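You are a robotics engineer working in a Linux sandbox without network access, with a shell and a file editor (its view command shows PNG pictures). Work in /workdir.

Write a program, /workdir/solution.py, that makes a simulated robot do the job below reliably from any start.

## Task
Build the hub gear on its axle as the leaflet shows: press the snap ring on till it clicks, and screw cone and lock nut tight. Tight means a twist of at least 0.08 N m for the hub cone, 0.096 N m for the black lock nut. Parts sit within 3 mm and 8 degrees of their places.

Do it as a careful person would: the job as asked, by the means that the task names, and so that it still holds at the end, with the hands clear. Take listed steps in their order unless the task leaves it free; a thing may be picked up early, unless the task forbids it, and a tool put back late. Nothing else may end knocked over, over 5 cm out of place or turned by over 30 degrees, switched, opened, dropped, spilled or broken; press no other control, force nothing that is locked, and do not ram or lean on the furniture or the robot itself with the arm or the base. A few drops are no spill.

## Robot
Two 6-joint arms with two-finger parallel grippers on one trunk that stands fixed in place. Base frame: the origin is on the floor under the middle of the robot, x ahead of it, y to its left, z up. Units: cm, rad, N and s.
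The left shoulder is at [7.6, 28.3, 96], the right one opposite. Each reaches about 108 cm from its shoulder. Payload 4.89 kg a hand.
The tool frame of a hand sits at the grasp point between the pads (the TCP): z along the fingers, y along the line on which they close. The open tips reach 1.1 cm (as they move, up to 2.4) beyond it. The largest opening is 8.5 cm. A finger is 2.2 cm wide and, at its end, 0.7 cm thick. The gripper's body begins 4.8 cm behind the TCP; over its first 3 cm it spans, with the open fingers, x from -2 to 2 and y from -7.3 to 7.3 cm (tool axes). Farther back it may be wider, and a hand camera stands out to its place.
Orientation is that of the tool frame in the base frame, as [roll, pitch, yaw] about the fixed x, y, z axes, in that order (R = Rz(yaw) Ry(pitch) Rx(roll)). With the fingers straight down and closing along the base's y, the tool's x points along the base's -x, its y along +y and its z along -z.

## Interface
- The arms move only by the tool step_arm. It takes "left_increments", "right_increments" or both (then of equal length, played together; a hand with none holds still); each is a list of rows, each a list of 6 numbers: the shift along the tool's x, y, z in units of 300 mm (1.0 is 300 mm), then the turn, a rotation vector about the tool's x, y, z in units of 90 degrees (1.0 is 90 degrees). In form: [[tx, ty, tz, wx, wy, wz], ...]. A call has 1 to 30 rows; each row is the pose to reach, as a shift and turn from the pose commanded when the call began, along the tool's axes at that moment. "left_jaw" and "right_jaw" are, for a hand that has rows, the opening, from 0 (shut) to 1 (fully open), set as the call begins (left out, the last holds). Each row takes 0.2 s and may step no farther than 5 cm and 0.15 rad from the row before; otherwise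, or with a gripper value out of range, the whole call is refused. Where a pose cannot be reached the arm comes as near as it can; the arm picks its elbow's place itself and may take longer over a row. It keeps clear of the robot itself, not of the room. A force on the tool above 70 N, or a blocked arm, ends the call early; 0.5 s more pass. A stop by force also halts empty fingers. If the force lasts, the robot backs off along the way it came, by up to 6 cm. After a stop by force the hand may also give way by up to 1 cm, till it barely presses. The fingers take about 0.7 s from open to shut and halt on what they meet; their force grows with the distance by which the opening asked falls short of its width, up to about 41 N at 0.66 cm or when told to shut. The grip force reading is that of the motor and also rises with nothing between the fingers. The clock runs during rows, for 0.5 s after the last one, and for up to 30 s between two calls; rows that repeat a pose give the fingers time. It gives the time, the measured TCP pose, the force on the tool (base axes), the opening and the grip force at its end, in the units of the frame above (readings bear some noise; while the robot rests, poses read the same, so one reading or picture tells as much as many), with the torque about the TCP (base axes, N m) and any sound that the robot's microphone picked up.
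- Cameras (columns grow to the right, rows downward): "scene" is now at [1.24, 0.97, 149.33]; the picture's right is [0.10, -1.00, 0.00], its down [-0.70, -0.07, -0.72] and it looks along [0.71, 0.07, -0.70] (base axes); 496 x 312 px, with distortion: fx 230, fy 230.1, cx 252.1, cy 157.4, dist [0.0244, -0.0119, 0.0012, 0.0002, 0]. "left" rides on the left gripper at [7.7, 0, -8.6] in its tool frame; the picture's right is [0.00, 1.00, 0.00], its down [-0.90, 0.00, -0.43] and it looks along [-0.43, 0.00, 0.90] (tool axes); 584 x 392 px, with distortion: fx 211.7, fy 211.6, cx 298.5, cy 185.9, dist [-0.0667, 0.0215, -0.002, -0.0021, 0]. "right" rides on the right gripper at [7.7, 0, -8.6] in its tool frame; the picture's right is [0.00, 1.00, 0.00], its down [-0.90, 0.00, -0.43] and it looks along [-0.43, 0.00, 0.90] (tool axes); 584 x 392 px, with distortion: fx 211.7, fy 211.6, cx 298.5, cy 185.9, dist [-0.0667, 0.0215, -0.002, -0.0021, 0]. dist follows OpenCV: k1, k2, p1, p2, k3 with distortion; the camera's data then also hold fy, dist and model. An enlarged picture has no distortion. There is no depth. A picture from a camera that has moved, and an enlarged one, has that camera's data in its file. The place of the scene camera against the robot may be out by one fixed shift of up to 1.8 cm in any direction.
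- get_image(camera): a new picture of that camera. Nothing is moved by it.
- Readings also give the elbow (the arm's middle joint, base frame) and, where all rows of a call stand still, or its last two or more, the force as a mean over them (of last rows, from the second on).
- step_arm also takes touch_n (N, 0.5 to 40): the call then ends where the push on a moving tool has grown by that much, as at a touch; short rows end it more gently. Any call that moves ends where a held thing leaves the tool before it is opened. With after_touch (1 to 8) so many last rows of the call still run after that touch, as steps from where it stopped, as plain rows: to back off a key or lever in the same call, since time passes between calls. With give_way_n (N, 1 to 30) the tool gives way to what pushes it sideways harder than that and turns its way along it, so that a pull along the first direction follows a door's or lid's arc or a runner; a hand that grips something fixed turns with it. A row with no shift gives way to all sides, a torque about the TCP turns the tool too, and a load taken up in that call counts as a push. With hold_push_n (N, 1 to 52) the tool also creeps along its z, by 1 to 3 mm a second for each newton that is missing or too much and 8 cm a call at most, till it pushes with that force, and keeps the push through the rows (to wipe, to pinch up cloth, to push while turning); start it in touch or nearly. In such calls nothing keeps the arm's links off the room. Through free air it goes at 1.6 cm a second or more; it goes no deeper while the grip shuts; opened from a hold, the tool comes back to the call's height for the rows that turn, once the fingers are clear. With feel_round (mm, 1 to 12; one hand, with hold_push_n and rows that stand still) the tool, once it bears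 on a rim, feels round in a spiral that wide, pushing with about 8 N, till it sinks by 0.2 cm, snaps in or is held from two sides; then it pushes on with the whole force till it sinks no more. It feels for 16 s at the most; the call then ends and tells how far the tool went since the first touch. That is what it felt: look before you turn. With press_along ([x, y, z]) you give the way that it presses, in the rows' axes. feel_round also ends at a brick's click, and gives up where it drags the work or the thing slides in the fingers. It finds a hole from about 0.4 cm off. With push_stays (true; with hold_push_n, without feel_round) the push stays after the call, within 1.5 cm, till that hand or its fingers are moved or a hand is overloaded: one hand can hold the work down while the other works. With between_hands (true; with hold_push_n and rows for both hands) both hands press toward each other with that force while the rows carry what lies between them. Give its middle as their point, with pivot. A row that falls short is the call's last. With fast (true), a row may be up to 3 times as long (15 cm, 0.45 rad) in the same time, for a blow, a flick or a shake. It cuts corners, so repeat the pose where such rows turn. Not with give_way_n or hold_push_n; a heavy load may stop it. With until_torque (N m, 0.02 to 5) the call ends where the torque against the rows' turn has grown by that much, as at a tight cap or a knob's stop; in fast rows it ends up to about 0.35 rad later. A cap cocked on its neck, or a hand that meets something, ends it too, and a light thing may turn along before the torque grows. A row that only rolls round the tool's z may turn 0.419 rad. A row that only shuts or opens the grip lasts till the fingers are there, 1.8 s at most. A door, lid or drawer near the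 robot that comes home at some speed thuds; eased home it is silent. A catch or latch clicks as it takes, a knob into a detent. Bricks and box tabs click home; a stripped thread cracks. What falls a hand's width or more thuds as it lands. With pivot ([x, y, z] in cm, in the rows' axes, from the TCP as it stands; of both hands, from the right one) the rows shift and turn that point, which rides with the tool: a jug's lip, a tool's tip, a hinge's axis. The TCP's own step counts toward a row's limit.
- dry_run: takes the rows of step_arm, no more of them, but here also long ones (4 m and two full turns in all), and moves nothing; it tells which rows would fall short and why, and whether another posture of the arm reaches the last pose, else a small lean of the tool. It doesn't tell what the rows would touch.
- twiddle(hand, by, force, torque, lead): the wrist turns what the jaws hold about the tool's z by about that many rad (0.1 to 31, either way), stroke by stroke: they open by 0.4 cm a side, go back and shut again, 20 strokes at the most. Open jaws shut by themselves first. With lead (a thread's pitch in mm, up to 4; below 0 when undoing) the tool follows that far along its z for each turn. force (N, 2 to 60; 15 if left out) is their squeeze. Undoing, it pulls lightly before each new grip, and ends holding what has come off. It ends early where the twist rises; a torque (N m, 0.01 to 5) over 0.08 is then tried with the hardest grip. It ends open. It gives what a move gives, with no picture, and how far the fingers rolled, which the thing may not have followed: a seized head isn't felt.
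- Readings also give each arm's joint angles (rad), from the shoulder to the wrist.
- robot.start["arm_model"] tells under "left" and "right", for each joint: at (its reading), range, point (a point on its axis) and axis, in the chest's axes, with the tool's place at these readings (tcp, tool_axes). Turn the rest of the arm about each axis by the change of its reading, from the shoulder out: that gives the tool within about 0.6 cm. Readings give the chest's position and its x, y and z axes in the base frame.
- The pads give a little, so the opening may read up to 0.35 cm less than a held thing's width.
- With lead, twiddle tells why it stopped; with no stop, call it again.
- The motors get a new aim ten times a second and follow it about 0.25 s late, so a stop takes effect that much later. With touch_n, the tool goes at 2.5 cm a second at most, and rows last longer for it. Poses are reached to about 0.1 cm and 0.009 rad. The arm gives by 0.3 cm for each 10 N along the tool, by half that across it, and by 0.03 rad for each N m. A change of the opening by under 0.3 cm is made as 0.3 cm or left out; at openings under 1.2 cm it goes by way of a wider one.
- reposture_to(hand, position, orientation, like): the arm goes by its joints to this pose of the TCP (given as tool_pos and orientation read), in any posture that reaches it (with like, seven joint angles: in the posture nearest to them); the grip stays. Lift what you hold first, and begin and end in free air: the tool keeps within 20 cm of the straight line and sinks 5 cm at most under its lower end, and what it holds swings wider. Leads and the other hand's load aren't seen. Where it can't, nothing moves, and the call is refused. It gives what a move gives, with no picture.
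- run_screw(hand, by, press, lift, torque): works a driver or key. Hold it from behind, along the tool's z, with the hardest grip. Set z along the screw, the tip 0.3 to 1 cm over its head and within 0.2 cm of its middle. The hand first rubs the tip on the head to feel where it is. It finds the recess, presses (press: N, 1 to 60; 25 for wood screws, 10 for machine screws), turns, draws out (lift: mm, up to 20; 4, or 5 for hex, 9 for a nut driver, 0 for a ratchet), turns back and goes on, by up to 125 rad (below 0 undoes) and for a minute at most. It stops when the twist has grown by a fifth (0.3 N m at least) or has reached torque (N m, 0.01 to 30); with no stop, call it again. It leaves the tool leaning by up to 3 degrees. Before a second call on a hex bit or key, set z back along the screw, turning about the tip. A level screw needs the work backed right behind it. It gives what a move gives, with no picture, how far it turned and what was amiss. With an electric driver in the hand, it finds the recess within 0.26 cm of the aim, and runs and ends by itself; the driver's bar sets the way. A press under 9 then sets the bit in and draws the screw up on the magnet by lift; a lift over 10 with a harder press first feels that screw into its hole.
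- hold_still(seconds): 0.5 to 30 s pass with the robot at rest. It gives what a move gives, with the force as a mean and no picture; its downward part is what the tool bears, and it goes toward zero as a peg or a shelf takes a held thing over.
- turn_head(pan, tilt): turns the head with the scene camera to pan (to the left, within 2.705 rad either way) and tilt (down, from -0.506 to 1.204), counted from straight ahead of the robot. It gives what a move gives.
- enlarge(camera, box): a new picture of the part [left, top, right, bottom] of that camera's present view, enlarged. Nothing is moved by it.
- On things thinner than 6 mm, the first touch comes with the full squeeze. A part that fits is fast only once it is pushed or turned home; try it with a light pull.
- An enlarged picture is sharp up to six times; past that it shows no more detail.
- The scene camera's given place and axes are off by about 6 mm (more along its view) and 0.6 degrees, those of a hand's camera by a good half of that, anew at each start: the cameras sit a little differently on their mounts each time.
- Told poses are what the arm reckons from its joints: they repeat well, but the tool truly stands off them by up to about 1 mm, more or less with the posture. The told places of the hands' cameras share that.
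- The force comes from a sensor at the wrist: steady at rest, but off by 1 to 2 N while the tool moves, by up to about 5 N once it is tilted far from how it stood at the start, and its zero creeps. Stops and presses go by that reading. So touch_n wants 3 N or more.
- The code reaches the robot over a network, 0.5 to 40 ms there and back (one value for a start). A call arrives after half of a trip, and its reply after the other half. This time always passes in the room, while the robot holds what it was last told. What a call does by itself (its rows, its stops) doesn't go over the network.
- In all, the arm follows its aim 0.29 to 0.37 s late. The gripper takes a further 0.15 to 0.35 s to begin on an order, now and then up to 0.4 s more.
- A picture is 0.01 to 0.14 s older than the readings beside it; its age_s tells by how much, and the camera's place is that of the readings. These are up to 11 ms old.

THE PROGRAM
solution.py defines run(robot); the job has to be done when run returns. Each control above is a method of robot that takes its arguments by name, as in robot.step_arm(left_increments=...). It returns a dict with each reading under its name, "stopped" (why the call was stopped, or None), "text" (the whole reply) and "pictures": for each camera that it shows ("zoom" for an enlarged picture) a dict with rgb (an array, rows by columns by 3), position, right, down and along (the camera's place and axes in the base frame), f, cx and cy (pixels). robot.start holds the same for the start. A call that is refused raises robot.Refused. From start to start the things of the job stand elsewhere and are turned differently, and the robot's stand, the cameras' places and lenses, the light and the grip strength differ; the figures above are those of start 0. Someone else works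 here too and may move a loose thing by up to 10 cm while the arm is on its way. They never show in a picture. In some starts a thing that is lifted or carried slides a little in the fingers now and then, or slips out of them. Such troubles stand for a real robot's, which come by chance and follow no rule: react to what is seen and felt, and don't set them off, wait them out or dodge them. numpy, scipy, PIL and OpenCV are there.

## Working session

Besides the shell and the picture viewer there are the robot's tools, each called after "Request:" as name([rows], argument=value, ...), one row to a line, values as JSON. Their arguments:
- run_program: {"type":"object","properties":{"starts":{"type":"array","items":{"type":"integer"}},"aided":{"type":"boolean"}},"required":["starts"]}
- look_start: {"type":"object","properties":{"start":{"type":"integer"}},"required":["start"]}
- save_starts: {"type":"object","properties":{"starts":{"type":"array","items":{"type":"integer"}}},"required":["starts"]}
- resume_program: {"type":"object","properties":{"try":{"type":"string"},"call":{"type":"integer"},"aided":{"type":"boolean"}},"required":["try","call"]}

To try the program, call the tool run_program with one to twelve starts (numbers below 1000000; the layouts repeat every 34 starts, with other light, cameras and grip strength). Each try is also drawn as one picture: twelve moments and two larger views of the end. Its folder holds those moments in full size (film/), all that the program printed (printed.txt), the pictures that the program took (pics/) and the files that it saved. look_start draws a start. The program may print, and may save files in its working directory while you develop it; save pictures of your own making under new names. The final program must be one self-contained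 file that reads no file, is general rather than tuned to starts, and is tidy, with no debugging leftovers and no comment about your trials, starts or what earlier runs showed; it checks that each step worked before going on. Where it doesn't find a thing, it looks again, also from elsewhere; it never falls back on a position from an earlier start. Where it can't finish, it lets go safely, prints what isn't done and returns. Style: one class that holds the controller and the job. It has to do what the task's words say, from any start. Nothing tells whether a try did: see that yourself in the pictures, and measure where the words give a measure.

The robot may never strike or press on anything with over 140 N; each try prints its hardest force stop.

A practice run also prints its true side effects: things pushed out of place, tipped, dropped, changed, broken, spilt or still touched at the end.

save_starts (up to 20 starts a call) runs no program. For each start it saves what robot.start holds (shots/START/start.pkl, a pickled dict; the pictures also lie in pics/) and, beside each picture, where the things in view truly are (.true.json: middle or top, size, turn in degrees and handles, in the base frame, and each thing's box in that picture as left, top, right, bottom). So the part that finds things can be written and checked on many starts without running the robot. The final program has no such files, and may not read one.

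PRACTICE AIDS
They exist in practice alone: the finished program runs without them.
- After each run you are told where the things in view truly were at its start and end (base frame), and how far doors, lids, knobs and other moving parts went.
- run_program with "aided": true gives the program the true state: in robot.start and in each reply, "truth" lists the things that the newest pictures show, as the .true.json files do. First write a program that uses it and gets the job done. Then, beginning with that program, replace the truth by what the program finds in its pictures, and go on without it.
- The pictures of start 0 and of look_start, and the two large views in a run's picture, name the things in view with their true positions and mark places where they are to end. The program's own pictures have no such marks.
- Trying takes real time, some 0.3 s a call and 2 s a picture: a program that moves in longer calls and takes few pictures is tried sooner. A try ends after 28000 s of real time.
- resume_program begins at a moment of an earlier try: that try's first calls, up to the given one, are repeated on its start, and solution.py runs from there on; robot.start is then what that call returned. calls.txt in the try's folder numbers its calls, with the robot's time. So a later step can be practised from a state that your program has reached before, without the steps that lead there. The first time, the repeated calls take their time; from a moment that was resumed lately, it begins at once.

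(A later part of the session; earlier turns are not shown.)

```bash
cd /workdir && cat src/d_vision.py src/e_hand.py
```

```text
# ---------------------------------------------------------------- pictures

def find_edges(rgb, blur=1.0):
    """Sub-pixel edge points of a picture and the angles of their normals."""
    image = cv2.GaussianBlur(np.sqrt(rgb.astype(np.float32) + 10), (0, 0), blur)
    gx, gy = (cv2.Scharr(image, cv2.CV_32F, *order) / 32 for order in ((1, 0), (0, 1)))
    xx, yy, xy = (gx * gx).sum(2), (gy * gy).sum(2), (gx * gy).sum(2)
    angle = 0.5 * np.arctan2(2 * xy, xx - yy)
    strength = np.sqrt(np.hypot(xx - yy, 2 * xy))
    v, u = np.indices(strength.shape, dtype=np.float32)
    du, dv = np.cos(angle), np.sin(angle)
    far_back, back, on, far_on = (
        cv2.remap(strength, u + k * du, v + k * dv, cv2.INTER_LINEAR, borderMode=cv2.BORDER_REPLICATE)
        for k in (-3, -1, 1, 3))
    grain = max(1.4 * np.percentile(strength, 30), 0.02)
    ridge = (strength > back) & (strength >= on) & (strength > 2.0 * grain + np.minimum(far_back, far_on))
    _, labels, stats, _ = cv2.connectedComponentsWithStats(ridge.astype(np.uint8))
    ridge &= (stats[labels, cv2.CC_STAT_AREA] >= 8) | (strength > 7 * grain)
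    step = 0.5 * (back - on)[ridge] / (back + on - 2 * strength)[ridge]
    return np.column_stack([u[ridge] + step * du[ridge], v[ridge] + step * dv[ridge]]), angle[ridge]


def make_view(picture, fix):
    """A picture without distortion, with its edges and its camera's told and corrected pose."""
    rgb = np.ascontiguousarray(picture["rgb"], np.uint8)
    f, cx, cy = picture["f"], picture["cx"], picture["cy"]
    if picture.get("dist") is not None:
        lens = np.array([[f, 0, cx], [0, picture.get("fy", f), cy], [0, 0, 1]])
        ideal = np.array([[f, 0, cx], [0, f, cy], [0, 0, 1]])
        maps = cv2.initUndistortRectifyMap(lens, np.array(picture["dist"], float), None, ideal,
                                           rgb.shape[1::-1], cv2.CV_32FC1)
        rgb = cv2.remap(rgb, *maps, cv2.INTER_CUBIC, borderMode=cv2.BORDER_REPLICATE)
    told = told_camera(picture)
    points, angles = find_edges(rgb)
    return Record(rgb=rgb, f=f, centre=np.array([cx, cy]), size=np.array(rgb.shape[1::-1]), told=told,
                  camera=told @ fix, points=points, angles=angles, blind=np.zeros(rgb.shape[:2], np.uint8),
                  screens=[], trees={}, maps={})


def told_camera(picture):
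    axes = np.column_stack([picture["right"], picture["down"], picture["along"]])
    return pose(picture["position"], Rotation.from_matrix(axes).as_rotvec())


def pixels(view, points):
    """Where points given in the camera's frame lie in the picture."""
    return view.f * points[..., :2] / np.maximum(points[..., 2:], 0.3) + view.centre


def project(view, points):
    return pixels(view, apply(inverse(view.camera), points))


def on_plane(view, uv, z):
    """The points at height z that lie at these pixels."""
    flat = (np.asarray(uv, float) - view.centre) / view.f
    rays = flat @ view.camera[:3, :2].T + view.camera[:3, 2]
    return view.camera[:3, 3] + rays * (z - view.camera[2, 3]) / np.minimum(rays[..., 2:], -1e-3)


def in_sight(view, uv):
    inside = ((uv > 3) & (uv < view.size - 4)).all(-1)
    u, v = np.clip(np.rint(uv), 0, view.size - 1).astype(int).T
    return inside & (view.blind[v, u] == 0)


def outline(view, form, relative):
    """The edges of a shape at a pose in the camera's frame: points, pixels and their normals' angles."""
    rows = seen_edges(form, inverse(relative)[:3, 3])
    points = apply(relative, rows[:, :3])
    uv = pixels(view, points)
    keep = in_sight(view, uv)
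    for other, T in view.screens:
        into = inverse(T) @ view.camera
        keep &= ~hidden(other.tubes, apply(into, points), into[:3, 3])
    rows, uv = rows[keep], uv[keep]
    along = pixels(view, apply(relative, rows[:, :3] + 0.01 * rows[:, 3:])) - uv
    return rows[:, :3], uv, np.arctan2(along[:, 0], -along[:, 1])


def nearest_edges(view, uv, angles, reach):
    """For each pixel the nearest edge point that runs the same way, and whether one lies within reach."""
    def keyed(where, angle):
        return np.column_stack([where, around(1.3 * reach, 2 * angle)])

    if not len(uv) or not len(view.points):
        return uv, np.zeros(len(uv), bool)
    if reach not in view.trees:
        view.trees[reach] = cKDTree(keyed(view.points, view.angles))
    distance, index = view.trees[reach].query(keyed(uv, angles), distance_upper_bound=reach)
    found = np.isfinite(distance)
    return view.points[np.where(found, index, 0)], found


def edge_maps(view, cell):
    """Per direction, a coarse picture of how near an edge of that direction is."""
    if cell not in view.maps:
        width, height = view.size // cell + 2
        u, v = np.clip(np.rint(view.points / cell), 0, None).astype(int).T
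        maps = []
        for k in range(12):
            mine = np.abs(wrap(view.angles - k * np.pi / 12, np.pi)) < 0.3
            free = np.ones((height, width), np.uint8)
            free[v[mine], u[mine]] = 0
            near = np.exp(-0.4 * np.minimum(cv2.distanceTransform(free, cv2.DIST_L2, 3), 9) ** 2)
            maps.append(near - 0.7 * cv2.blur(near, (13, 13)))
        view.maps[cell] = np.array(maps)
    return view.maps[cell]


def slide(view, form, T, span, cell=2, count=1):
    """Slides a shape's outline up to span pixels over a picture; gives the best (score, pose) pairs."""
    _, uv, angles = outline(view, form, inverse(view.camera) @ T)
    if len(uv) < 10:
        return []
    chosen = np.linspace(0, len(uv) - 1, min(len(uv), 120)).astype(int)
    maps, n = edge_maps(view, cell), int(span / cell) + 1
    total = np.zeros((2 * n + 1, 2 * n + 1), np.float32)
    directions = np.rint(angles[chosen] * 12 / np.pi).astype(int) % 12
    for (u, v), k in zip(np.rint(uv[chosen] / cell).astype(int).tolist(), directions.tolist()):
        patch = maps[k, max(v - n, 0):v + n + 1, max(u - n, 0):u + n + 1]
        top, left = max(n - v, 0), max(n - u, 0)
        total[top:top + patch.shape[0], left:left + patch.shape[1]] += patch
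    middle = apply(T, [0, 0, form.height / 2])
    found = []
    for _ in range(count):
        v, u = np.unravel_index(total.argmax(), total.shape)
        there = on_plane(view, project(view, middle) + cell * np.array([u - n, v - n]), middle[2])
        found.append((total[v, u] / len(chosen), shifted(T, there - middle)))
        total[max(v - 2, 0):v + 3, max(u - 2, 0):u + 3] = -np.inf
    return found


def fit(sightings, slack, reaches=(5, 5, 3, 3, 2, 2, 1.5, 1.5)):
    """Finds the numbers x that lay outlines on edges.

    sightings(x) lists (view, shape, pose in the camera's frame); slack is how far each x may well be from 0.
    """
    slack = np.asarray(slack, float)
    x, free = np.zeros(len(slack)), np.flatnonzero(slack)
    for reach in reaches:
        nudged = [sightings(x + 1e-4 * np.eye(len(x))[i]) for i in free]
        normal, pull = np.diag(slack[free] ** -2.0), -x[free] / slack[free] ** 2
        for k, (view, form, relative) in enumerate(sightings(x)):
            points, uv, angles = outline(view, form, relative)
            edge, found = nearest_edges(view, uv, angles, reach)
            points, uv, across = points[found], uv[found], around(1, angles[found])
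            miss = ((edge[found] - uv) * across).sum(1)
            slope = np.column_stack([((pixels(view, apply(other[k][2], points)) - uv) * across).sum(1) / 1e-4
                                     for other in nudged])
            weight = 0.3 / (1 + (miss / (0.35 * reach)) ** 2) / reach
            normal += slope.T @ (slope * weight[:, None])
            pull += slope.T @ (miss * weight)
        x[free] += np.linalg.solve(normal, pull)
    return x


def match(sightings):
    """The share of the outlines that lies on edges."""
    hits = np.concatenate([nearest_edges(view, *outline(view, form, relative)[1:], 1.5)[1]
                           for view, form, relative in sightings])
    return hits.sum() / max(len(hits), 20)


def nudge(T, x, height=0.0):
    """A pose shifted by x[:3] and turned by x[3:] about the point at this height on its own z."""
    middle = apply(T, [0, 0, height])
    return pose(middle + x[:3], x[3:6]) @ shifted(T, -middle)


def settle(views, form, T, slack, **options):
    """Refines a part's pose in some views; gives (match, pose)."""
    def sightings(x):
        return [(view, form, inverse(view.camera) @ nudge(T, x, form.height / 2)) for view in views]

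    x = fit(sightings, slack, **options)
    return match(sightings(x)), nudge(T, x, form.height / 2)


# ---------------------------------------------------------------- the hand and its surroundings

PAD = 1.1
OPEN = 8.5
CORNERS = np.array([[x, y, z] for x in (-1, 1) for y in (-1, 1) for z in (-1, 1)], float)


def tip_reach(opening):
    """How far the fingertips stand beyond the TCP."""
    return np.sqrt(5.75 ** 2 - (opening / 2 - 0.57) ** 2) - 3.32


def facing(heading, lean=0.0):
    """The hand pointing down, its fingers leaning toward heading; at heading 0 the camera is on the -x side."""
    return pose(turn=[0, 0, heading]) @ pose(turn=[0, np.pi - lean, 0])


def block(x0, x1, y0, y1, z0, z1):
    return pose([(x0 + x1) / 2, (y0 + y1) / 2, (z0 + z1) / 2]), np.abs([x1 - x0, y1 - y0, z1 - z0]) / 2


def finger_blocks(opening):
    """The fingers and their links as boxes (pose, half sizes) in the tool frame."""
    y, tip = opening / 2, tip_reach(opening)
    blocks = []
    for s in (-1, 1):
        root, end = np.array([0, s * 1.32, -7.76]), np.array([0, s * (y + 0.75), tip - 4.45])
        link = pose((root + end) / 2, [np.arctan2(root[1] - end[1], end[2] - root[2]), 0, 0])
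        blocks += [block(-PAD, PAD, s * y, s * (y + 0.75), tip - 3.75, tip),
                   block(-0.8, 0.8, s * (y + 0.7), s * (y + 1.4), tip - 3.75, tip - 1.2),
                   block(-1.4, 1.4, s * (y + 0.2), s * (y + 2.2), tip - 5.2, tip - 3.7),
                   block(-1.4, 1.4, s * (y + 1.5), s * (y + 3.2), tip - 8.0, tip - 4.4),
                   block(-1.4, 1.4, s * 2.5, s * max(y + 3.3, 5.2), -10.0, tip - 7.5),
                   (link, np.array([1.95, 0.6, 3.4]))]
    return blocks + [block(-2.0, 2.0, -3.8, 3.8, -8.5, -6.2)]


HAND_BLOCKS = [block(-3.8, 3.8, -4.0, 4.0, -30.0, -8.3), block(-5.9, -3.0, -2.6, 2.6, -12.5, -7.7),
               block(6.1, 9.9, -2.6, 2.6, -12.0, -7.6), block(3.5, 6.5, -1.5, 1.5, -13.0, -9.7)]


def packed(blocks):
    """Boxes as arrays for quick distance checks."""
    return Record(into=np.array([inverse(T) for T, _ in blocks]), half=np.array([half for _, half in blocks]),
                  corners=np.vstack([apply(T, CORNERS * half) for T, half in blocks]))


def gap_to(boxes, points):
    """The smallest distance between boxes and points; below 0 where they overlap."""
    if not len(points):
        return np.inf
    beyond = np.abs(boxes.into[:, :3, :3] @ points.T + boxes.into[:, :3, 3:]) - boxes.half[..., None]
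    return beyond.max(1).min()


def within(points, area, margin=0.0):
    x, y = points[..., 0], points[..., 1]
    return (x > area[0] - margin) & (x < area[1] + margin) & (y > area[2] - margin) & (y < area[3] + margin)


def ground(points, margin=0.0):
    """The height of board or bench under points, in the board's frame."""
    raised = within(points, BOARD_AREA, margin) | within(points, OTHER_BOARD_AREA, margin)
    return np.where(raised, 0.0, -BOARD_THICKNESS)


def grid(x0, x1, y0, y1, step):
    x, y = np.meshgrid(np.linspace(x0, x1, int((x1 - x0) / step) + 2), np.linspace(y0, y1, int((y1 - y0) / step) + 2))
    return np.column_stack([x.ravel(), y.ravel()])


def furniture():
    """Points on the stand, the pegs, both leaflets and the neighbouring kit, in the board's frame."""
    points = [hull_points([*STAND.tubes, tube(0, 0.4, AXLE_TOP - 0.1, AXLE_TOP), tube(0, 0.8, 2.2, 3.5, (2.0, 0))]),
              level(grid(-4.1, 4.1, -4.1, 4.1, 0.7), 2.2), level(grid(-12, 6, -60, -39.5, 1.5), 2.5),
              hull_points([tube(0, p.peg[0], 0, p.peg[1], p.home[:2, 3]) for p in PARTS])]
    for y0, y1 in ((-22.0, 21.0), (-66.0, -36.5)):
        up, y = grid(-1, 31, y0, y1, 1.2).T
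        points.append(np.column_stack([8.2 + 0.48 * up, y, 0.877 * up]))
        x, z = grid(9, 26, -1, 25, 1.5).T
        behind = x > 8.2 + 0.55 * z
        points += [np.column_stack([x, np.full(len(x), side), z])[behind] for side in (y0, y1)]
    return np.vstack(points)


def blind_fingers(view, tool, opening):
    """Marks where the hand's own fingers cover a picture."""
    into = inverse(view.camera) @ tool
    for T, half in finger_blocks(opening):
        uv = pixels(view, apply(into @ T, CORNERS * (half + 0.04)))
        cv2.fillConvexPoly(view.blind, cv2.convexHull(np.clip(uv, -2e4, 2e4).astype(np.int32)), 1)
```

```bash
cd /workdir && cat src/f_motion.py src/g_sight.py
```

```text
# ---------------------------------------------------------------- the robot and the job

class HubBuilder:
    """Controls both arms and builds the hub. A step that did not work raises RuntimeError."""

    def __init__(self, robot):
        self.robot = robot
        self.reading = dict(robot.start)
        self.arm = {hand: self.arm_sizes(robot.start["arm_model"][hand]) for hand in HANDS}
        self.fix = {camera: np.eye(4) for camera in (*HANDS, "scene")}
        self.mount = {hand: inverse(self.tool(hand)) @ told_camera(robot.start["pictures"][hand]) for hand in HANDS}
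        self.board = None
        self.fixed_points = furniture()
        self.where = {}
        self.built = []
        self.held = dict.fromkeys(HANDS)
        self.parked = set()

    # ------------------------------------------------------------ arms

    def arm_sizes(self, model):
        points, axis = np.array(model["point"]), np.array(model["axis"][1])
        upper, lower, wrist = (np.linalg.norm(np.cross(points[b] - points[a], axis))
                               for a, b in ((1, 3), (3, 4), (4, 6)))
        tool_z = np.array(model["tool_axes"])[2]
        length = (np.array(model["tcp"]) - points[5]) @ tool_z
        return Record(base=points[0] + self.reading["chest position"], span=upper + lower, wrist=wrist,
                      side=(points[5] - points[0]) @ axis, tool=length, roll=model["range"][6][1])

    def posture(self, hand, T):
        """The reach that an arm has to spare at a pose, the roll of its last joint and its two wrist points."""
        arm, z = self.arm[hand], T[:3, 2]
        outer = T[:3, 3] - arm.tool * z - arm.base
        heading = np.arctan2(outer[1], outer[0]) - np.arcsin(arm.side / max(np.hypot(*outer[:2]), 20))
        s, c = np.sin(heading), np.cos(heading)
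        link = unit([-z[2] * c, -z[2] * s, z[0] * c + z[1] * s])
        inner = outer - arm.wrist * link
        return Record(spare=arm.span - np.hypot(inner[0] * c + inner[1] * s, inner[2]),
                      roll=np.arctan2(link @ T[:3, 1], -link @ T[:3, 0]), outward=np.array([c, s, 0]),
                      wrists=arm.base + np.array([outer, inner]))

    def spare(self, hand, *poses):
        """The least reach to spare at these poses; below 0 if one cannot be taken."""
        postures = [self.posture(hand, T) for T in poses]
        return min(p.spare if abs(p.roll) < self.arm[hand].roll - 0.12 else -1.0 for p in postures)

    def tool(self, hand):
        return pose(self.reading[f"{hand}_tool_pos"],
                    Rotation.from_euler("xyz", self.reading[f"{hand}_orientation"]).as_rotvec())

    def opening(self, hand):
        return float(np.clip(self.reading[f"{hand}_gripper_width"], 0, OPEN))

    def force(self, hand):
        return np.array(self.reading[f"{hand}_contact_force"], float)

    def order(self, control, **arguments):
        reply = getattr(self.robot, control)(**arguments)
        self.reading.update(reply)
        return reply

    def follow(self, hand, poses, jaw=None, **options):
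        """Leads a hand through poses, one a row; gives the last reply."""
        self.parked.discard(hand)
        if jaw is not None:
            options[f"{hand}_jaw"] = float(np.clip(jaw / OPEN, 0, 1))
        for first in range(0, len(poses), 30):
            back = inverse(self.tool(hand) if first == 0 else poses[first - 1])
            steps = [back @ T for T in poses[first:first + 30]]
            options[f"{hand}_increments"] = [np.r_[T[:3, 3] / 30, turn_of(T) / (np.pi / 2)].tolist() for T in steps]
            reply = self.order("step_arm", **options)
            if reply["stopped"]:
                break
        return reply

    def line(self, hand, start, goal, step=3.0):
        """Poses from start to goal that end gently, keep within reach and roll the way the last joint can."""
        rolls = [self.posture(hand, T).roll for T in (start, goal)]
        swing = np.cross(start[:3, 2], goal[:3, 2])
        swing = unit(swing) * np.arctan2(np.linalg.norm(swing), start[:3, 2] @ goal[:3, 2])
        shift = goal[:3, 3] - start[:3, 3]
        turning = np.linalg.norm(swing) + abs(rolls[1] - rolls[0]) + np.linalg.norm(shift[:2]) / 60
        count = int(1.25 * max(np.linalg.norm(shift) / step, turning / 0.13)) + 2
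        speeds = np.minimum(1, np.minimum(np.arange(1, count + 1) / 2, np.arange(count, 0, -1) / 3))
        poses = []
        for share in np.cumsum(speeds)[:-1] / speeds.sum():
            T = placed(pose(turn=swing * share) @ start, start[:3, 3] + shift * share)
            here = self.posture(hand, T)
            T = shifted(T, here.outward * min(here.spare - 0.3, 0))
            poses.append(T @ pose(turn=[0, 0, rolls[0] + (rolls[1] - rolls[0]) * share - here.roll]))
        return poses + [goal]

    def move(self, hand, goal, step=3.0, **options):
        return self.follow(hand, self.line(hand, self.tool(hand), goal, step), **options)

    def move_exactly(self, hand, goal, **options):
        for _ in range(4):
            if self.move(hand, goal, **options)["stopped"]:
                raise RuntimeError("the hand met something on its way")
            miss = inverse(self.tool(hand)) @ goal
            if np.linalg.norm(miss[:3, 3]) < 0.02 and np.linalg.norm(turn_of(miss)) < 0.004:
                return

    def set_jaw(self, hand, opening):
        self.follow(hand, [self.tool(hand)] * 2, jaw=opening)

    def obstacles(self, without=None):
        """Points on all that the hand must keep clear of."""
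        return np.vstack([apply(self.board, self.fixed_points)]
                         + [apply(T, hull_points(PART[name].form.tubes))
                            for name, T in self.where.items() if name != without])

    def hand_boxes(self, opening, load=None):
        blocks = finger_blocks(opening) + HAND_BLOCKS
        if load:
            radius, height = load.part.form.radius, load.part.form.height
            blocks.append((load.pose @ pose([0, 0, height / 2]), np.array([radius, radius, height / 2])))
        return packed(blocks)

    def clearance(self, T, boxes, points):
        """How far the hand at a pose is from the points and from board and bench."""
        near = apply(inverse(T), points)
        near = near[((near > boxes.corners.min(0) - 3) & (near < boxes.corners.max(0) + 3)).all(1)]
        corners = apply(inverse(self.board) @ T, boxes.corners)
        return min(gap_to(boxes, near), (corners[:, 2] - ground(corners, 0.1)).min())

    def is_free(self, hand, poses, boxes, points, margin):
        for T in poses:
            wrists = self.posture(hand, T).wrists
            if (self.clearance(T, boxes, points) < margin
                    or np.linalg.norm(points[:, None] - wrists, axis=2).min() < 7.0):
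                return False
        return True

    def travel(self, hand, goal, jaw=None):
        """Brings a hand to a pose through free air, by the lowest way that is clear."""
        self.park(HANDS[1 - HANDS.index(hand)])
        start, points = self.tool(hand), self.obstacles()
        boxes = self.hand_boxes(max(self.opening(hand), jaw or 0), self.held[hand])
        margin = min(1.5, 0.8 * min(self.clearance(T, boxes, points) for T in (start, goal)))
        routes = [[]]
        for height, line in ((0, None), (9, None), (9, -3), (13, -3), (18, None), (19, -3), (22, -8)):
            a, b = (self.drawn_back(hand, T, max(height + self.board[2, 3], start[2, 3], goal[2, 3]), line)
                    for T in (start, goal))
            routes += [[b], [a], [a, b]]
        for route in routes:
            stops = [start, *route, goal]
            poses = [T for a, b in zip(stops, stops[1:]) if not np.allclose(a, b) for T in self.line(hand, a, b)]
            if self.is_free(hand, poses, boxes, points, margin):
                break
        reply = self.follow(hand, poses + [goal], jaw=jaw)
        if reply["stopped"] or np.linalg.norm(self.tool(hand)[:3, 3] - goal[:3, 3]) > 1.0:
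            raise RuntimeError(f"the {hand} hand did not get where it was sent")

    def drawn_back(self, hand, T, height, line=None):
        """A pose raised to a height, brought before a line on the board and into the arm's reach."""
        T = shifted(T, UP * (height - T[2, 3]))
        if line is not None:
            T = shifted(T, self.board[:3, 0] * min(line - apply(inverse(self.board), T[:3, 3])[0], 0))
        here = self.posture(hand, T)
        return shifted(T, here.outward * min(here.spare - 1.0, 0))

    def park(self, hand):
        """Takes a hand up and out to its own side."""
        if hand in self.parked:
            return
        start, side = self.tool(hand), np.sign(self.arm[hand].base[1])
        goal = placed(facing(0), self.arm[hand].base + [46, 6 * side, 10])
        stops = [start, self.drawn_back(hand, start, max(start[2, 3], goal[2, 3] - 9)), goal]
        self.follow(hand, [T for a, b in zip(stops, stops[1:]) for T in self.line(hand, a, b, 4.0)])
        self.parked.add(hand)

    # ------------------------------------------------------------ looking

    def camera_pose(self, hand, T):
        return T @ self.mount[hand] @ self.fix[hand]

    def look(self, hand, point, radius):
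        """An enlarged picture of what lies within radius of a point."""
        lens = self.robot.start["pictures"][hand]
        size = np.array(lens["rgb"].shape[1::-1], float)
        x, y, depth = apply(inverse(self.camera_pose(hand, self.tool(hand))), point)
        flat = np.array([x, y]) / depth
        half = size / 2 * np.clip(2 * lens["f"] * radius * (1 + 0.6 * flat @ flat) / depth / size[1], 1 / 6, 1)
        middle = lens["f"] * flat * (1 + lens["dist"][0] * min(flat @ flat, 1)) + [lens["cx"], lens["cy"]]
        middle = np.clip(middle, half, size - half)
        box = np.rint([*(middle - half), *(middle + half)]).astype(int).tolist()
        view = make_view(self.order("enlarge", camera=hand, box=box)["pictures"]["zoom"], self.fix[hand])
        blind_fingers(view, self.tool(hand), self.opening(hand))
        return view

    def view_from(self, hand, point, toward, distance, heading=None, lean=None):
        """Moves an empty hand so that its camera sees a point from about that direction and distance."""
        points, boxes, now = self.obstacles(), self.hand_boxes(OPEN), self.tool(hand)
        roll = self.posture(hand, now).roll
        inward = unit((self.arm[hand].base - point) * [1, 1, 0])
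        choices = []
        for turn in np.radians(np.arange(-180, 180, 20)):
            for tilt in (-0.4, -0.2, 0, 0.2, 0.4, 0.6):
                T = facing(turn, -tilt)
                camera = self.camera_pose(hand, T)
                for farther, aslant in ((0, 0), (4, 0), (0, 0.25), (9, 0), (4, 0.25), (4, 0.5), (9, 0.5), (14, 0.3)):
                    direction = unit(unit(toward) + aslant * inward)
                    x, y, depth = -direction @ camera[:3, :3]
                    if abs(x) > 0.5 * depth or not -0.6 * depth < y < (0.3 * depth - 0.8 * abs(x)):
                        continue
                    goal = shifted(T, point + direction * (distance + farther) - camera[:3, 3])
                    wish = (abs(self.posture(hand, goal).roll - roll) if heading is None
                            else 6 * abs(wrap(turn - heading)))
                    wish += abs(tilt) if lean is None else 8 * abs(tilt + lean)
                    choices.append((wish + 0.3 * farther + 8 * aslant + abs(x), len(choices), goal))
        for _, _, goal in sorted(choices):
            if (self.spare(hand, goal) > 0.8 and goal[2, 3] > self.board[2, 3] + 6
                    and self.is_free(hand, [goal], boxes, points, 2.5)):
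                return self.travel(hand, goal, jaw=OPEN)
        raise RuntimeError(f"the {hand} camera cannot get a view")

    def calibrate(self, hand):
        """Finds how a hand's camera sits on its mount, from several views of the parts on their pegs."""
        side = np.sign(self.arm[hand].base[1])
        marks = [p for p in PARTS if p.name in LANDMARKS and p.home[1, 3] * side > 0]
        middle = np.mean([p.home[:3, 3] for p in marks], axis=0) * [1, 1, 0]
        target = joined([(p.form, shifted(p.home, -middle)) for p in marks])
        probes = np.array([p.home[:3, 3] - middle + UP * p.form.height for p in marks])
        seen, mounts = [], []
        for heading, lean in ((0, 0.2), (0, -0.2), (-1.2, 0), (1.2, 0), (2.4, 0), (2.6, -0.6)):
            T = self.board @ pose(middle)
            wanted = self.camera_pose(hand, facing(heading * side, lean))
            try:
                self.view_from(hand, T[:3, 3], 0.15 * wanted[:3, 1] - wanted[:3, 2], 17, heading * side, lean)
            except RuntimeError:
                continue
            view = self.look(hand, T[:3, 3], 9.5)
            mounts.append(inverse(self.tool(hand)) @ view.told)
            _, T = slide(view, target, T, 45, cell=3)[0]
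            score, T = settle([view], target, T, [1, 1, 1, 0.02, 0.02, 0.03], reaches=WIDE)
            self.note("cal", view, target, T, score)
            if score > 0.3:
                seen.append((view, project(view, apply(T, probes))))
        if len(seen) < 4:
            raise RuntimeError(f"the {hand} camera does not show the parts on their pegs")

        def misses(x):
            board = nudge(self.board, [*x[6:9], 0, 0, x[9]])
            rows = [pixels(view, apply(inverse(view.told @ pose(x[:3], x[3:6])) @ board, probes + middle)) - uv
                    for view, uv in seen]
            return np.r_[np.ravel(rows), x[:3] / 0.6, x[3:6] / 0.008]

        result = least_squares(misses, np.zeros(10), loss="soft_l1")
        x = result.x
        self.log("calibrated", hand, x, len(seen), result.fun[:-6].std())
        self.fix[hand] = pose(x[:3], x[3:6])
        mean = np.mean(mounts, axis=0)
        self.mount[hand] = pose(mean[:3, 3], turn_of(mean))
        self.board = nudge(self.board, [*x[6:9], 0, 0, x[9]])

    def locate(self, views, form, guess, slack, span=0.4):
        """Finds a shape near a guessed pose; gives (match, pose)."""
        view = views[0]
        depth = apply(inverse(view.camera), guess[:3, 3])[2]
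        starts = [guess] + [T for _, T in slide(view, form, guess, span * view.f / depth, count=2)]
        return max((settle(views, form, T, slack) for T in starts), key=lambda found: found[0])
```

```bash
cd /workdir && cat src/h_job.py dev/hooks.py dev/exp1.py dev/build.sh dev/off.py dev/show.py dev/ed.py dev/mont.py
```

```text
    # ------------------------------------------------------------ planning a grip

    def grips(self, part):
        """Ways to hold a part: (cost, pose of the tool in the part's frame)."""
        count = part.flats or 24
        tip, ways = tip_reach(part.width), []
        for degrees in (0, 5, -5, 10, -10, 16, -16, -23, -30, -37, -45, -55, 23, 30, 37, 45):
            lean = np.radians(degrees)
            corner = np.sign(lean) * PAD
            usual = corner * min(abs(lean) / 0.7, 0.7)
            for extra, offset in ((0, usual), (0.3, usual - 0.35), (0.5, usual + 0.35), (3, -0.3 * corner)):
                if abs(offset) > 0.85:
                    continue
                cost = extra + 3 * abs(lean) + 12 * max(lean - 0.15, 0)
                for k in range(count):
                    G = pose([0, 0, part.low]) @ facing(2 * np.pi * k / count, lean) @ pose([-offset, 0, -tip])
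                    ways.append((cost, G))
        return sorted(ways, key=lambda way: way[0])

    def seat_poses(self, part):
        """The poses in which a part may end."""
        base = self.board
        if part.guide == "planet carrier" or part.name == "clutch":
            carrier = self.where["planet carrier"]
            base = pose([*carrier[:2, 3], self.board[2, 3]], UP * yaw_of(carrier))
        count = part.form.fold if part.form.fold > 1 or part.name == "snap ring" else 16
        return [base @ part.seat @ pose(turn=UP * 2 * np.pi * k / count) for k in range(count)]

    def over_axle(self, part, seat, gap):
        """The pose of a part above its seat with its underside that far over the axle's end."""
        return shifted(seat, UP * (self.board[2, 3] + AXLE_TOP + gap - seat[2, 3]))

    def let_go_height(self, tool_at_seat, boxes, points):
        """How far above its seat a part must be let go for the hand to stay clear."""
        points = points[np.hypot(*(points - self.board[:3, 3])[:, :2].T) < 32]
        lowest = None
        for rise in (9, 7, 5.5, 4.5, 3.5, 3, 2.5, 2.1, 1.8, 1.5, 1.3, 1.1, 0.9, 0.7, 0.55, 0.4, 0.3, 0.2, 0.1, 0):
            if self.clearance(shifted(tool_at_seat, UP * rise), boxes, points) < 0.07:
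                break
            lowest = rise
        return lowest

    def plan(self, part, T):
        """The best hand, grip and seat for a part that lies at T, or None."""
        points = self.obstacles(without=part.name)
        wide, narrow = self.hand_boxes(part.width + 1.0), self.hand_boxes(part.width + 0.4)
        best = None
        for cost, G in self.grips(part):
            if best and cost >= best.cost:
                break
            take = T @ G
            for hand in HANDS:
                spare = self.spare(hand, take, shifted(take, UP * 3.5))
                own = cost + 0.15 * abs(self.posture(hand, take).roll) + 0.3 * (hand in self.parked)
                if spare < 0.5 or (best and own >= best.cost):
                    continue
                if not self.is_free(hand, [shifted(take, UP * h) for h in (0, 1.2, 3.5)], wide, points, 0.08):
                    break
                for seat in self.seat_poses(part):
                    put = seat @ G
                    least = min(spare, self.spare(hand, put, self.over_axle(part, seat, 1.6) @ G))
                    total = own + 0.15 * abs(self.posture(hand, put).roll) + 0.6 * max(2.5 - least, 0)
                    if least < 0.5 or (best and total >= best.cost):
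                        continue
                    drop = self.let_go_height(put, narrow, points)
                    if drop is not None and drop < 2.6 and not (best and total + 0.5 * drop >= best.cost):
                        best = Record(cost=total + 0.5 * drop, hand=hand, grip=G, seat=seat, drop=drop, spare=least)
        return best

    # ------------------------------------------------------------ taking and fitting a part

    def take(self, part, plan):
        hand, T = plan.hand, self.where[part.name]
        self.travel(hand, shifted(T @ plan.grip, UP * 3.5), jaw=min(part.width + 2.5, OPEN))
        view = self.look(hand, apply(T, UP * part.form.height / 2), part.form.radius + 0.6)
        score, T2 = self.locate([view], part.form, T, [0.3, 0.3, 0, 0, 0, 0.05 * bool(part.form.fold)])
        self.note("pre " + part.name, view, part.form, T2, score, (inverse(T) @ T2)[:3, 3])
        T = T2
        take = T @ plan.grip
        self.move(hand, shifted(take, UP * (part.form.height - part.low + 0.5)), jaw=part.width + 1.0)
        reply = self.move(hand, take, touch_n=6)
        self.log("down", reply["stopped"], (inverse(take) @ self.tool(hand))[:3, 3], self.force(hand))
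        self.set_jaw(hand, 0)
        self.log("grip", self.opening(hand), self.reading[f"{hand}_grip_force"], (inverse(take) @ self.tool(hand))[:3, 3], self.force(hand))
        self.held[hand] = Record(part=part, pose=inverse(self.tool(hand)) @ T)
        del self.where[part.name]
        self.move(hand, shifted(self.tool(hand), UP * 3.5), step=0.8)
        self.see_held(hand)

    def see_held(self, hand):
        load = self.held[hand]
        form, tool = load.part.form, self.tool(hand)
        guess = tool @ load.pose
        view = self.look(hand, apply(guess, UP * form.height / 2), form.radius + 0.5)
        score, T = self.locate([view], form, guess, [0.3, 0.3, 0, 0.03, 0.03, 0.1 * bool(form.fold)])
        self.note("held " + load.part.name, view, form, T, score, (inverse(guess) @ T)[:3, 3], np.degrees(turn_of(inverse(guess) @ T)), self.truth(load.part))
        load.pose = inverse(tool) @ T

    def see_guide(self, hand, part, seat):
        """Looks at what a held part is to go onto; gives the seat, corrected."""
        load = self.held[hand]
        above = self.over_axle(part, seat, 1.6) @ inverse(load.pose)
        form, T = (AXLE, self.board) if part.guide == "axle" else (PART[part.guide].form, self.where[part.guide])
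        others = [(PART[name].form, self.where[name]) for name in self.built if name != part.guide]
        others += [(AXLE, self.board)] * (part.guide != "axle")
        middle = apply(T, UP * (form.height - 1.0))
        points, boxes = self.obstacles(), self.hand_boxes(self.opening(hand), load)
        choices = []
        for distance in (0, 1.5, 3, 4.5, 6):
            for offset in around(distance, np.arange(12 if distance else 1) * np.pi / 6):
                goal = shifted(above, [*offset, 0])
                if self.spare(hand, goal) < 0.4 or not self.is_free(hand, [goal], boxes, points, 0.5):
                    continue
                camera = self.camera_pose(hand, goal)
                trial = Record(f=100.0, centre=np.array([130.0, 85.0]), size=np.array([260, 170]), camera=camera,
                               blind=np.zeros((170, 260), np.uint8),
                               screens=[(part.form, goal @ load.pose)])
                blind_fingers(trial, goal, self.opening(hand))
                relative = inverse(camera) @ T
                share = len(outline(trial, form, relative)[0]) / len(seen_edges(form, inverse(relative)[:3, 3]))
                slant = np.arccos(unit(camera[:3, 3] - middle)[2])
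                choices.append((4 * (1 - share) + abs(slant - 0.25) + 0.03 * distance, len(choices), goal))
        self.travel(hand, min(choices)[2])
        self.see_held(hand)
        view = self.look(hand, middle, max(form.radius + 0.6, 1.8))
        view.screens = others + [(part.form, self.tool(hand) @ load.pose)]
        score, found = self.locate([view], form, T, [0.3, 0.3, 0, 0, 0, 0.1 * bool(form.fold)], 0.3)
        self.note("guide " + part.guide, view, form, found, score, (inverse(T) @ found)[:3, 3], np.degrees(turn_of(inverse(T) @ found)))
        if part.guide == "planet carrier":
            return found @ inverse(T) @ seat
        return placed(seat, [*found[:2, 3], seat[2, 3]])

    def lower(self, part, plan):
        hand = plan.hand
        seat = self.see_guide(hand, part, plan.seat)
        hold = inverse(self.held[hand].pose)
        self.move(hand, self.over_axle(part, seat, 1.0) @ hold)
        drop = self.let_go_height(seat @ hold, self.hand_boxes(part.width + 0.4), self.obstacles())
        stages = [self.over_axle(part, seat, 0.15), self.over_axle(part, seat, -0.6), shifted(seat, UP * 2.0), shifted(seat, UP * (drop + 0.05))]
        self.move_exactly(hand, stages[0] @ hold)
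        self.log("aligned", (inverse(stages[0] @ hold) @ self.tool(hand))[:3, 3], self.force(hand), "drop", drop)
        if part.flats == 6:
            return seat
        for stage in stages[1:]:
            reply = self.move(hand, stage @ hold, step=0.3 if stage is not stages[2] else 0.5, touch_n=4)
            self.log("  stage", reply["stopped"], self.tool(hand)[:3, 3] - (stage @ hold)[:3, 3], self.force(hand), self.truth(part))
            if reply["stopped"]:
                self.note("stuck", self.look(hand, stage[:3, 3], 3), part.form, self.tool(hand) @ self.held[hand].pose, 0)
                break
        return seat

    def release(self, part, hand, seat):
        self.set_jaw(hand, part.width + 0.4)
        self.log("released", self.opening(hand), self.force(hand), self.reading.get("sound"))
        self.held[hand] = None
        tool = self.tool(hand)
        self.move(hand, shifted(tool, UP * (self.board[2, 3] + AXLE_TOP + 4.0 - tool[2, 3])), step=1.5)
        self.where[part.name] = seat
        self.built.append(part.name)


import pickle, time, traceback, json
np.set_printoptions(suppress=True, linewidth=200, precision=3)
class Dev(HubBuilder):
    n = 0
    def __init__(self, robot):
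        self.lf = open('log.txt', 'w'); self.cf = open('replies.txt', 'w'); self.calls = 0; self.t0 = time.time(); self.true = {}
        super().__init__(robot)
    def log(self, *a):
        print('[%d %.0fs %.0fr]' % (self.calls, self.reading['clock'], time.time() - self.t0), *[round(float(x), 3) if isinstance(x, (float, np.floating)) else x for x in a], file=self.lf, flush=True)
    def order(self, control, **a):
        r = super().order(control, **a); self.calls += 1
        print('##', self.calls, control, {k: (v if 'incr' not in k else (len(v), np.round(v[-1], 4).tolist())) for k, v in a.items()}, '\n' + r['text'], file=self.cf, flush=True)
        odd = [l for l in r['text'].split('\n') if not l.startswith(('clock', 'left_', 'right_', 'chest', 'head', 'left joints', 'right joints')) and 'times; it has' not in l]
        if odd: self.log('   >>', control, odd)
        return r
    def note(self, name, view, form, T, score, *more):
        self.n += 1; fn = '%03d_%s' % (self.n, name.replace(' ', '_'))
        self.log(fn, score, *more)
        ok, png = cv2.imencode('.png', view.rgb)
        pickle.dump(dict(png=png, f=view.f, centre=view.centre, told=view.told, camera=view.camera, blind=cv2.imencode('.png', view.blind)[1], screens=[(vars(f), t) for f, t in view.screens], form=vars(form) if form else None, T=T, board=self.board, score=score, truth=self.reading.get('truth'), reading={k: v for k, v in self.reading.items() if k.startswith(('left_', 'right_'))}), open(fn + '.pkl', 'wb'))
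    def true_pose(self, part):
        c = [t for t in self.reading.get('truth', []) if part.name.startswith(t['name']) and (t['name'] == 'planet gear' or t['name'] == part.name)]
        if not c: return None
        return c[min(int(part.name[-1]) - 1, len(c) - 1)] if part.name[-1].isdigit() else c[0]
    def truth(self, part):
        t = self.true_pose(part)
        if t is None: return ''
        return 'TRUE %s z %s yaw %.0f tilt %s' % (apply(inverse(self.board), t['centre'])[:2].round(2), np.round(np.array(t['foot_top_z']) - 75.2, 1), wrap(t['yaw'] + 90 - np.degrees(yaw_of(self.board)), 360), t['tilt'])
    def snapshot(self, tag):
        self.log('STATE', tag)
        d = dict(mount={k: v.tolist() for k, v in self.mount.items()}, fix={k: v.tolist() for k, v in self.fix.items()}, board=self.board.tolist(), where={k: v.tolist() for k, v in self.where.items()}, built=self.built, parked=list(self.parked), calls=self.calls,
                 held={h: l and (l.part.name, l.pose.tolist()) for h, l in self.held.items()})
        open('state_%d.txt' % self.calls, 'w').write(repr(d))
    def restore(self, d):
        self.fix = {k: np.array(v) for k, v in d['fix'].items()}; self.board = np.array(d['board']); self.where = {k: np.array(v) for k, v in d['where'].items()}
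        self.mount = {k: np.array(v) for k, v in d['mount'].items()}
        self.built = d['built']; self.parked = set(d['parked']); self.calls = d['calls']
        self.held = {h: l and Record(part=PART[l[0]], pose=np.array(l[1])) for h, l in d['held'].items()}

def run(robot):
    s = Dev(robot)
    s.log(s.arm)
    A = np.array([p.home[:2, 3] for p in PARTS if p.name in LANDMARKS and s.true_pose(p)]); Q = np.array([s.true_pose(p)['centre'][:2] for p in PARTS if p.name in LANDMARKS and s.true_pose(p)])
    a = A - A.mean(0); b = Q - Q.mean(0); th = np.arctan2((a[:, 0] * b[:, 1] - a[:, 1] * b[:, 0]).sum(), (a * b).sum())
    s.board = pose([*Q.mean(0), 75.2], UP * th) @ pose([*-A.mean(0), 0])
    try:
        for h in HANDS[::-1]: s.calibrate(h)
        for p in PARTS:
            t = s.true_pose(p)
            s.where[p.name] = s.board @ p.home if p.name in LANDMARKS or not t else pose([*t['centre'][:2], t['foot_top_z'][0]], UP * np.radians(t['yaw'] + 90))
        for p in PARTS[:16]:
            s.snapshot(p.name)
            plan = s.plan(p, s.where[p.name]); s.log('PLAN', p.name, plan.hand, plan.cost, 'lean', 180 - np.degrees(lean_of(plan.grip)), 'drop', plan.drop, 'spare', plan.spare)
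            s.take(p, plan)
            seat = s.lower(p, plan)
            s.snapshot('before release')
            s.release(p, plan.hand, seat)
            s.set_jaw(plan.hand, OPEN)
            v = s.look(plan.hand, seat[:3, 3], 3.5); v.screens = [(AXLE, s.board)]
            m, T = s.locate([v], p.form, seat, [.3, .3, .3, .03, .03, .1 * bool(p.form.fold)])
            s.note('after ' + p.name, v, p.form, T, m, (inverse(seat) @ T)[:3, 3], np.degrees(turn_of(inverse(seat) @ T)), s.truth(p))
        s.snapshot('end')
    except Exception:
        s.log(traceback.format_exc())
#!/bin/bash
# build.sh main.py [statefile]
cd /workdir
cat src/[a-y]_*.py dev/hooks.py > solution.py
if [ -n "$2" ]; then echo "STATE = $(cat $2)" >> solution.py; else echo "STATE = None" >> solution.py; fi
cat $1 >> solution.py
python3 -m py_compile solution.py
import glob,json,sys,os,time
for f in sorted(glob.glob('/workdir/src/[a-e]_*.py')): exec(compile(open(f).read(),f,'exec'))
np.set_printoptions(suppress=True,linewidth=170,precision=3)
def load(p,fix=np.eye(4)):
    d=json.load(open(p+'.json')); d['rgb']=cv2.imread(p+'.png')[:,:,::-1]
    v=make_view(d,fix); v.meta=d; v.name=p.split('/')[-1]; return v
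def draw(v,items,edges=False,scale=1,crop=None):
    im=cv2.resize(np.ascontiguousarray(v.rgb[:,:,::-1]),None,fx=scale,fy=scale,interpolation=cv2.INTER_CUBIC)
    P=lambda p:tuple(np.rint((p+.5)*scale-.5).astype(int))
    if edges:
        for p in v.points: cv2.circle(im,P(p),0,(255,255,0),-1)
    for form,T in items:
        _,uv,an=outline(v,form,inverse(v.camera)@T); _,ok=nearest_edges(v,uv,an,1.5)
        for p,o in zip(uv,ok): cv2.circle(im,P(p),1 if scale>1 else 0,(0,255,0) if o else (0,0,255),-1)
    if crop:
        form,T=items[0]; m=apply(T,[0,0,form.height/2]); c=project(v,m)
        r=1.25*np.hypot(form.radius,form.height/2)*v.f/apply(inverse(v.camera),m)[2]
        k=crop/(2*r)
        im=cv2.warpAffine(np.ascontiguousarray(v.rgb[:,:,::-1]),np.array([[k,0,crop/2-k*c[0]],[0,k,crop/2-k*c[1]]]),(crop,crop),flags=cv2.INTER_LINEAR)
        for form,T in items:
            _,uv,an=outline(v,form,inverse(v.camera)@T); _,ok=nearest_edges(v,uv,an,1.5)
            for p,o in zip(uv,ok):
                q=np.rint((p-c)*k+crop/2).astype(int); cv2.rectangle(im,tuple(q),tuple(q+(crop>250)),(0,255,0) if o else (0,0,255),-1)
    return im
def tile(ims,cols,out='/workdir/pics/m.png',labels=None):
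    H=max(i.shape[0] for i in ims);W=max(i.shape[1] for i in ims); rows=(len(ims)+cols-1)//cols
    o=np.zeros((rows*H,cols*W,3),np.uint8)
    for k,i in enumerate(ims):
        o[k//cols*H:k//cols*H+i.shape[0],k%cols*W:k%cols*W+i.shape[1]]=i
        if labels: cv2.putText(o,labels[k],(k%cols*W+2,k//cols*H+12),0,0.42,(0,255,255),1,cv2.LINE_AA)
    cv2.imwrite(out,o)
def ortho(v,T,half,size=440,grid=None,halfy=None):
    """plane z=0 of frame T; x up the page is T's x, right is -y"""
    hy=halfy or half; k=size/(2*half); W=int(2*hy*k)
    a,b=np.meshgrid(hy-(np.arange(W)+.5)/k,half-(np.arange(size)+.5)/k)
    uv=project(v,apply(T,np.stack([b,a,0*a],-1))).astype(np.float32)
    g=cv2.remap(np.ascontiguousarray(v.rgb[:,:,::-1]),uv[...,0],uv[...,1],cv2.INTER_LINEAR)
    g=(255*(g/255.)**.75).astype(np.uint8)
    if grid:
        for t in np.arange(-int(hy/grid),int(hy/grid)+1)*grid:
            u=min(W-1,int((hy-t)*k)); g[::5,u]=(255,255,0); cv2.putText(g,'%g'%round(t,2),(u-8,size-3),0,.35,(255,255,255))
        for t in np.arange(-int(half/grid),int(half/grid)+1)*grid:
            u=min(size-1,int((half-t)*k)); g[u,::5]=(255,255,0); cv2.putText(g,'%g'%round(t,2),(0,u+4),0,.35,(255,255,255))
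    return g
def tri(obs):
    A=np.zeros((3,3));b=np.zeros(3)
    for v,uv in obs:
        d=unit(v.camera[:3,:3]@np.r_[(np.array(uv)-v.centre)/v.f,1]); M=np.eye(3)-np.outer(d,d); A+=M; b+=M@v.camera[:3,3]
    return np.linalg.solve(A,b)
import pickle
def loadp(f):
    d=pickle.load(open(f,'rb')); rgb=cv2.imdecode(d['png'],1); pts,an=find_edges(rgb)
    v=Record(rgb=rgb,f=d['f'],centre=d['centre'],size=np.array(rgb.shape[1::-1]),told=d['told'],camera=d['camera'],points=pts,angles=an,blind=cv2.imdecode(d['blind'],0),screens=[(Record(**a),t) for a,t in d['screens']],trees={},maps={},name=os.path.basename(f)[:-4],meta=d)
    return v,(Record(**d['form']) if d['form'] else None),d['T']
exec(open('/workdir/dev/off.py').read())
# show.py cols scale files
ims=[];lab=[];k=float(sys.argv[2])
for f in sys.argv[3:]:
    v,form,T=loadp(f); im=cv2.resize(np.ascontiguousarray(v.rgb[:,:,::-1]),None,fx=k,fy=k,interpolation=cv2.INTER_AREA if k<1 else cv2.INTER_CUBIC)
    cs,_=cv2.findContours(cv2.resize(v.blind,None,fx=k,fy=k),cv2.RETR_LIST,cv2.CHAIN_APPROX_SIMPLE); cv2.drawContours(im,cs,-1,(255,128,0),1)
    if form is not None and T is not None:
        _,uv,an=outline(v,form,inverse(v.camera)@T); _,ok=nearest_edges(v,uv,an,1.5)
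        for p,o in zip(uv,ok): cv2.circle(im,tuple(np.rint((p+.5)*k-.5).astype(int)),0 if k<1.3 else 1,(0,255,0) if o else (0,0,255),-1)
    ims.append(im); lab.append(v.name+' %.2f'%v.meta['score'])
tile(ims,int(sys.argv[1]),labels=lab)
def sub(f,a,b):
    f='/workdir/'+f; s=open(f).read(); assert a in s,(f,a); open(f,'w').write(s.replace(a,b))
def cut(f,a,b,new):
    f='/workdir/'+f; s=open(f).read(); i=s.index(a); j=s.index(b,i+1) if b else len(s); open(f,'w').write(s[:i]+new+s[j:])
import cv2,numpy as np,sys
# usage: mont.py out cols scale rot files...
out,cols,scale,rot=sys.argv[1],int(sys.argv[2]),float(sys.argv[3]),int(sys.argv[4])
ims=[]
for f in sys.argv[5:]:
    i=cv2.imread(f)
    if rot: i=np.ascontiguousarray(i[::-1,::-1])
    i=cv2.resize(i,None,fx=scale,fy=scale,interpolation=cv2.INTER_CUBIC if scale>1 else cv2.INTER_AREA)
    cv2.putText(i,'/'.join(f.split('/')[-2:])[:-4],(3,12),0,0.42,(0,255,255),1,cv2.LINE_AA)
    ims.append(i)
H=max(i.shape[0] for i in ims);W=max(i.shape[1] for i in ims)
rows=(len(ims)+cols-1)//cols
o=np.zeros((rows*H,cols*W,3),np.uint8)
for k,i in enumerate(ims): o[k//cols*H:k//cols*H+i.shape[0],k%cols*W:k%cols*W+i.shape[1]]=i
cv2.imwrite(out,o)
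```

```bash
cd /workdir && python3 dev/show.py 3 1 runs/005_start11/00[17]*.pkl runs/005_start11/009*.pkl runs/005_start11/01[3-9]*.pkl runs/005_start11/020*.pkl
```

```text
(no output)
```

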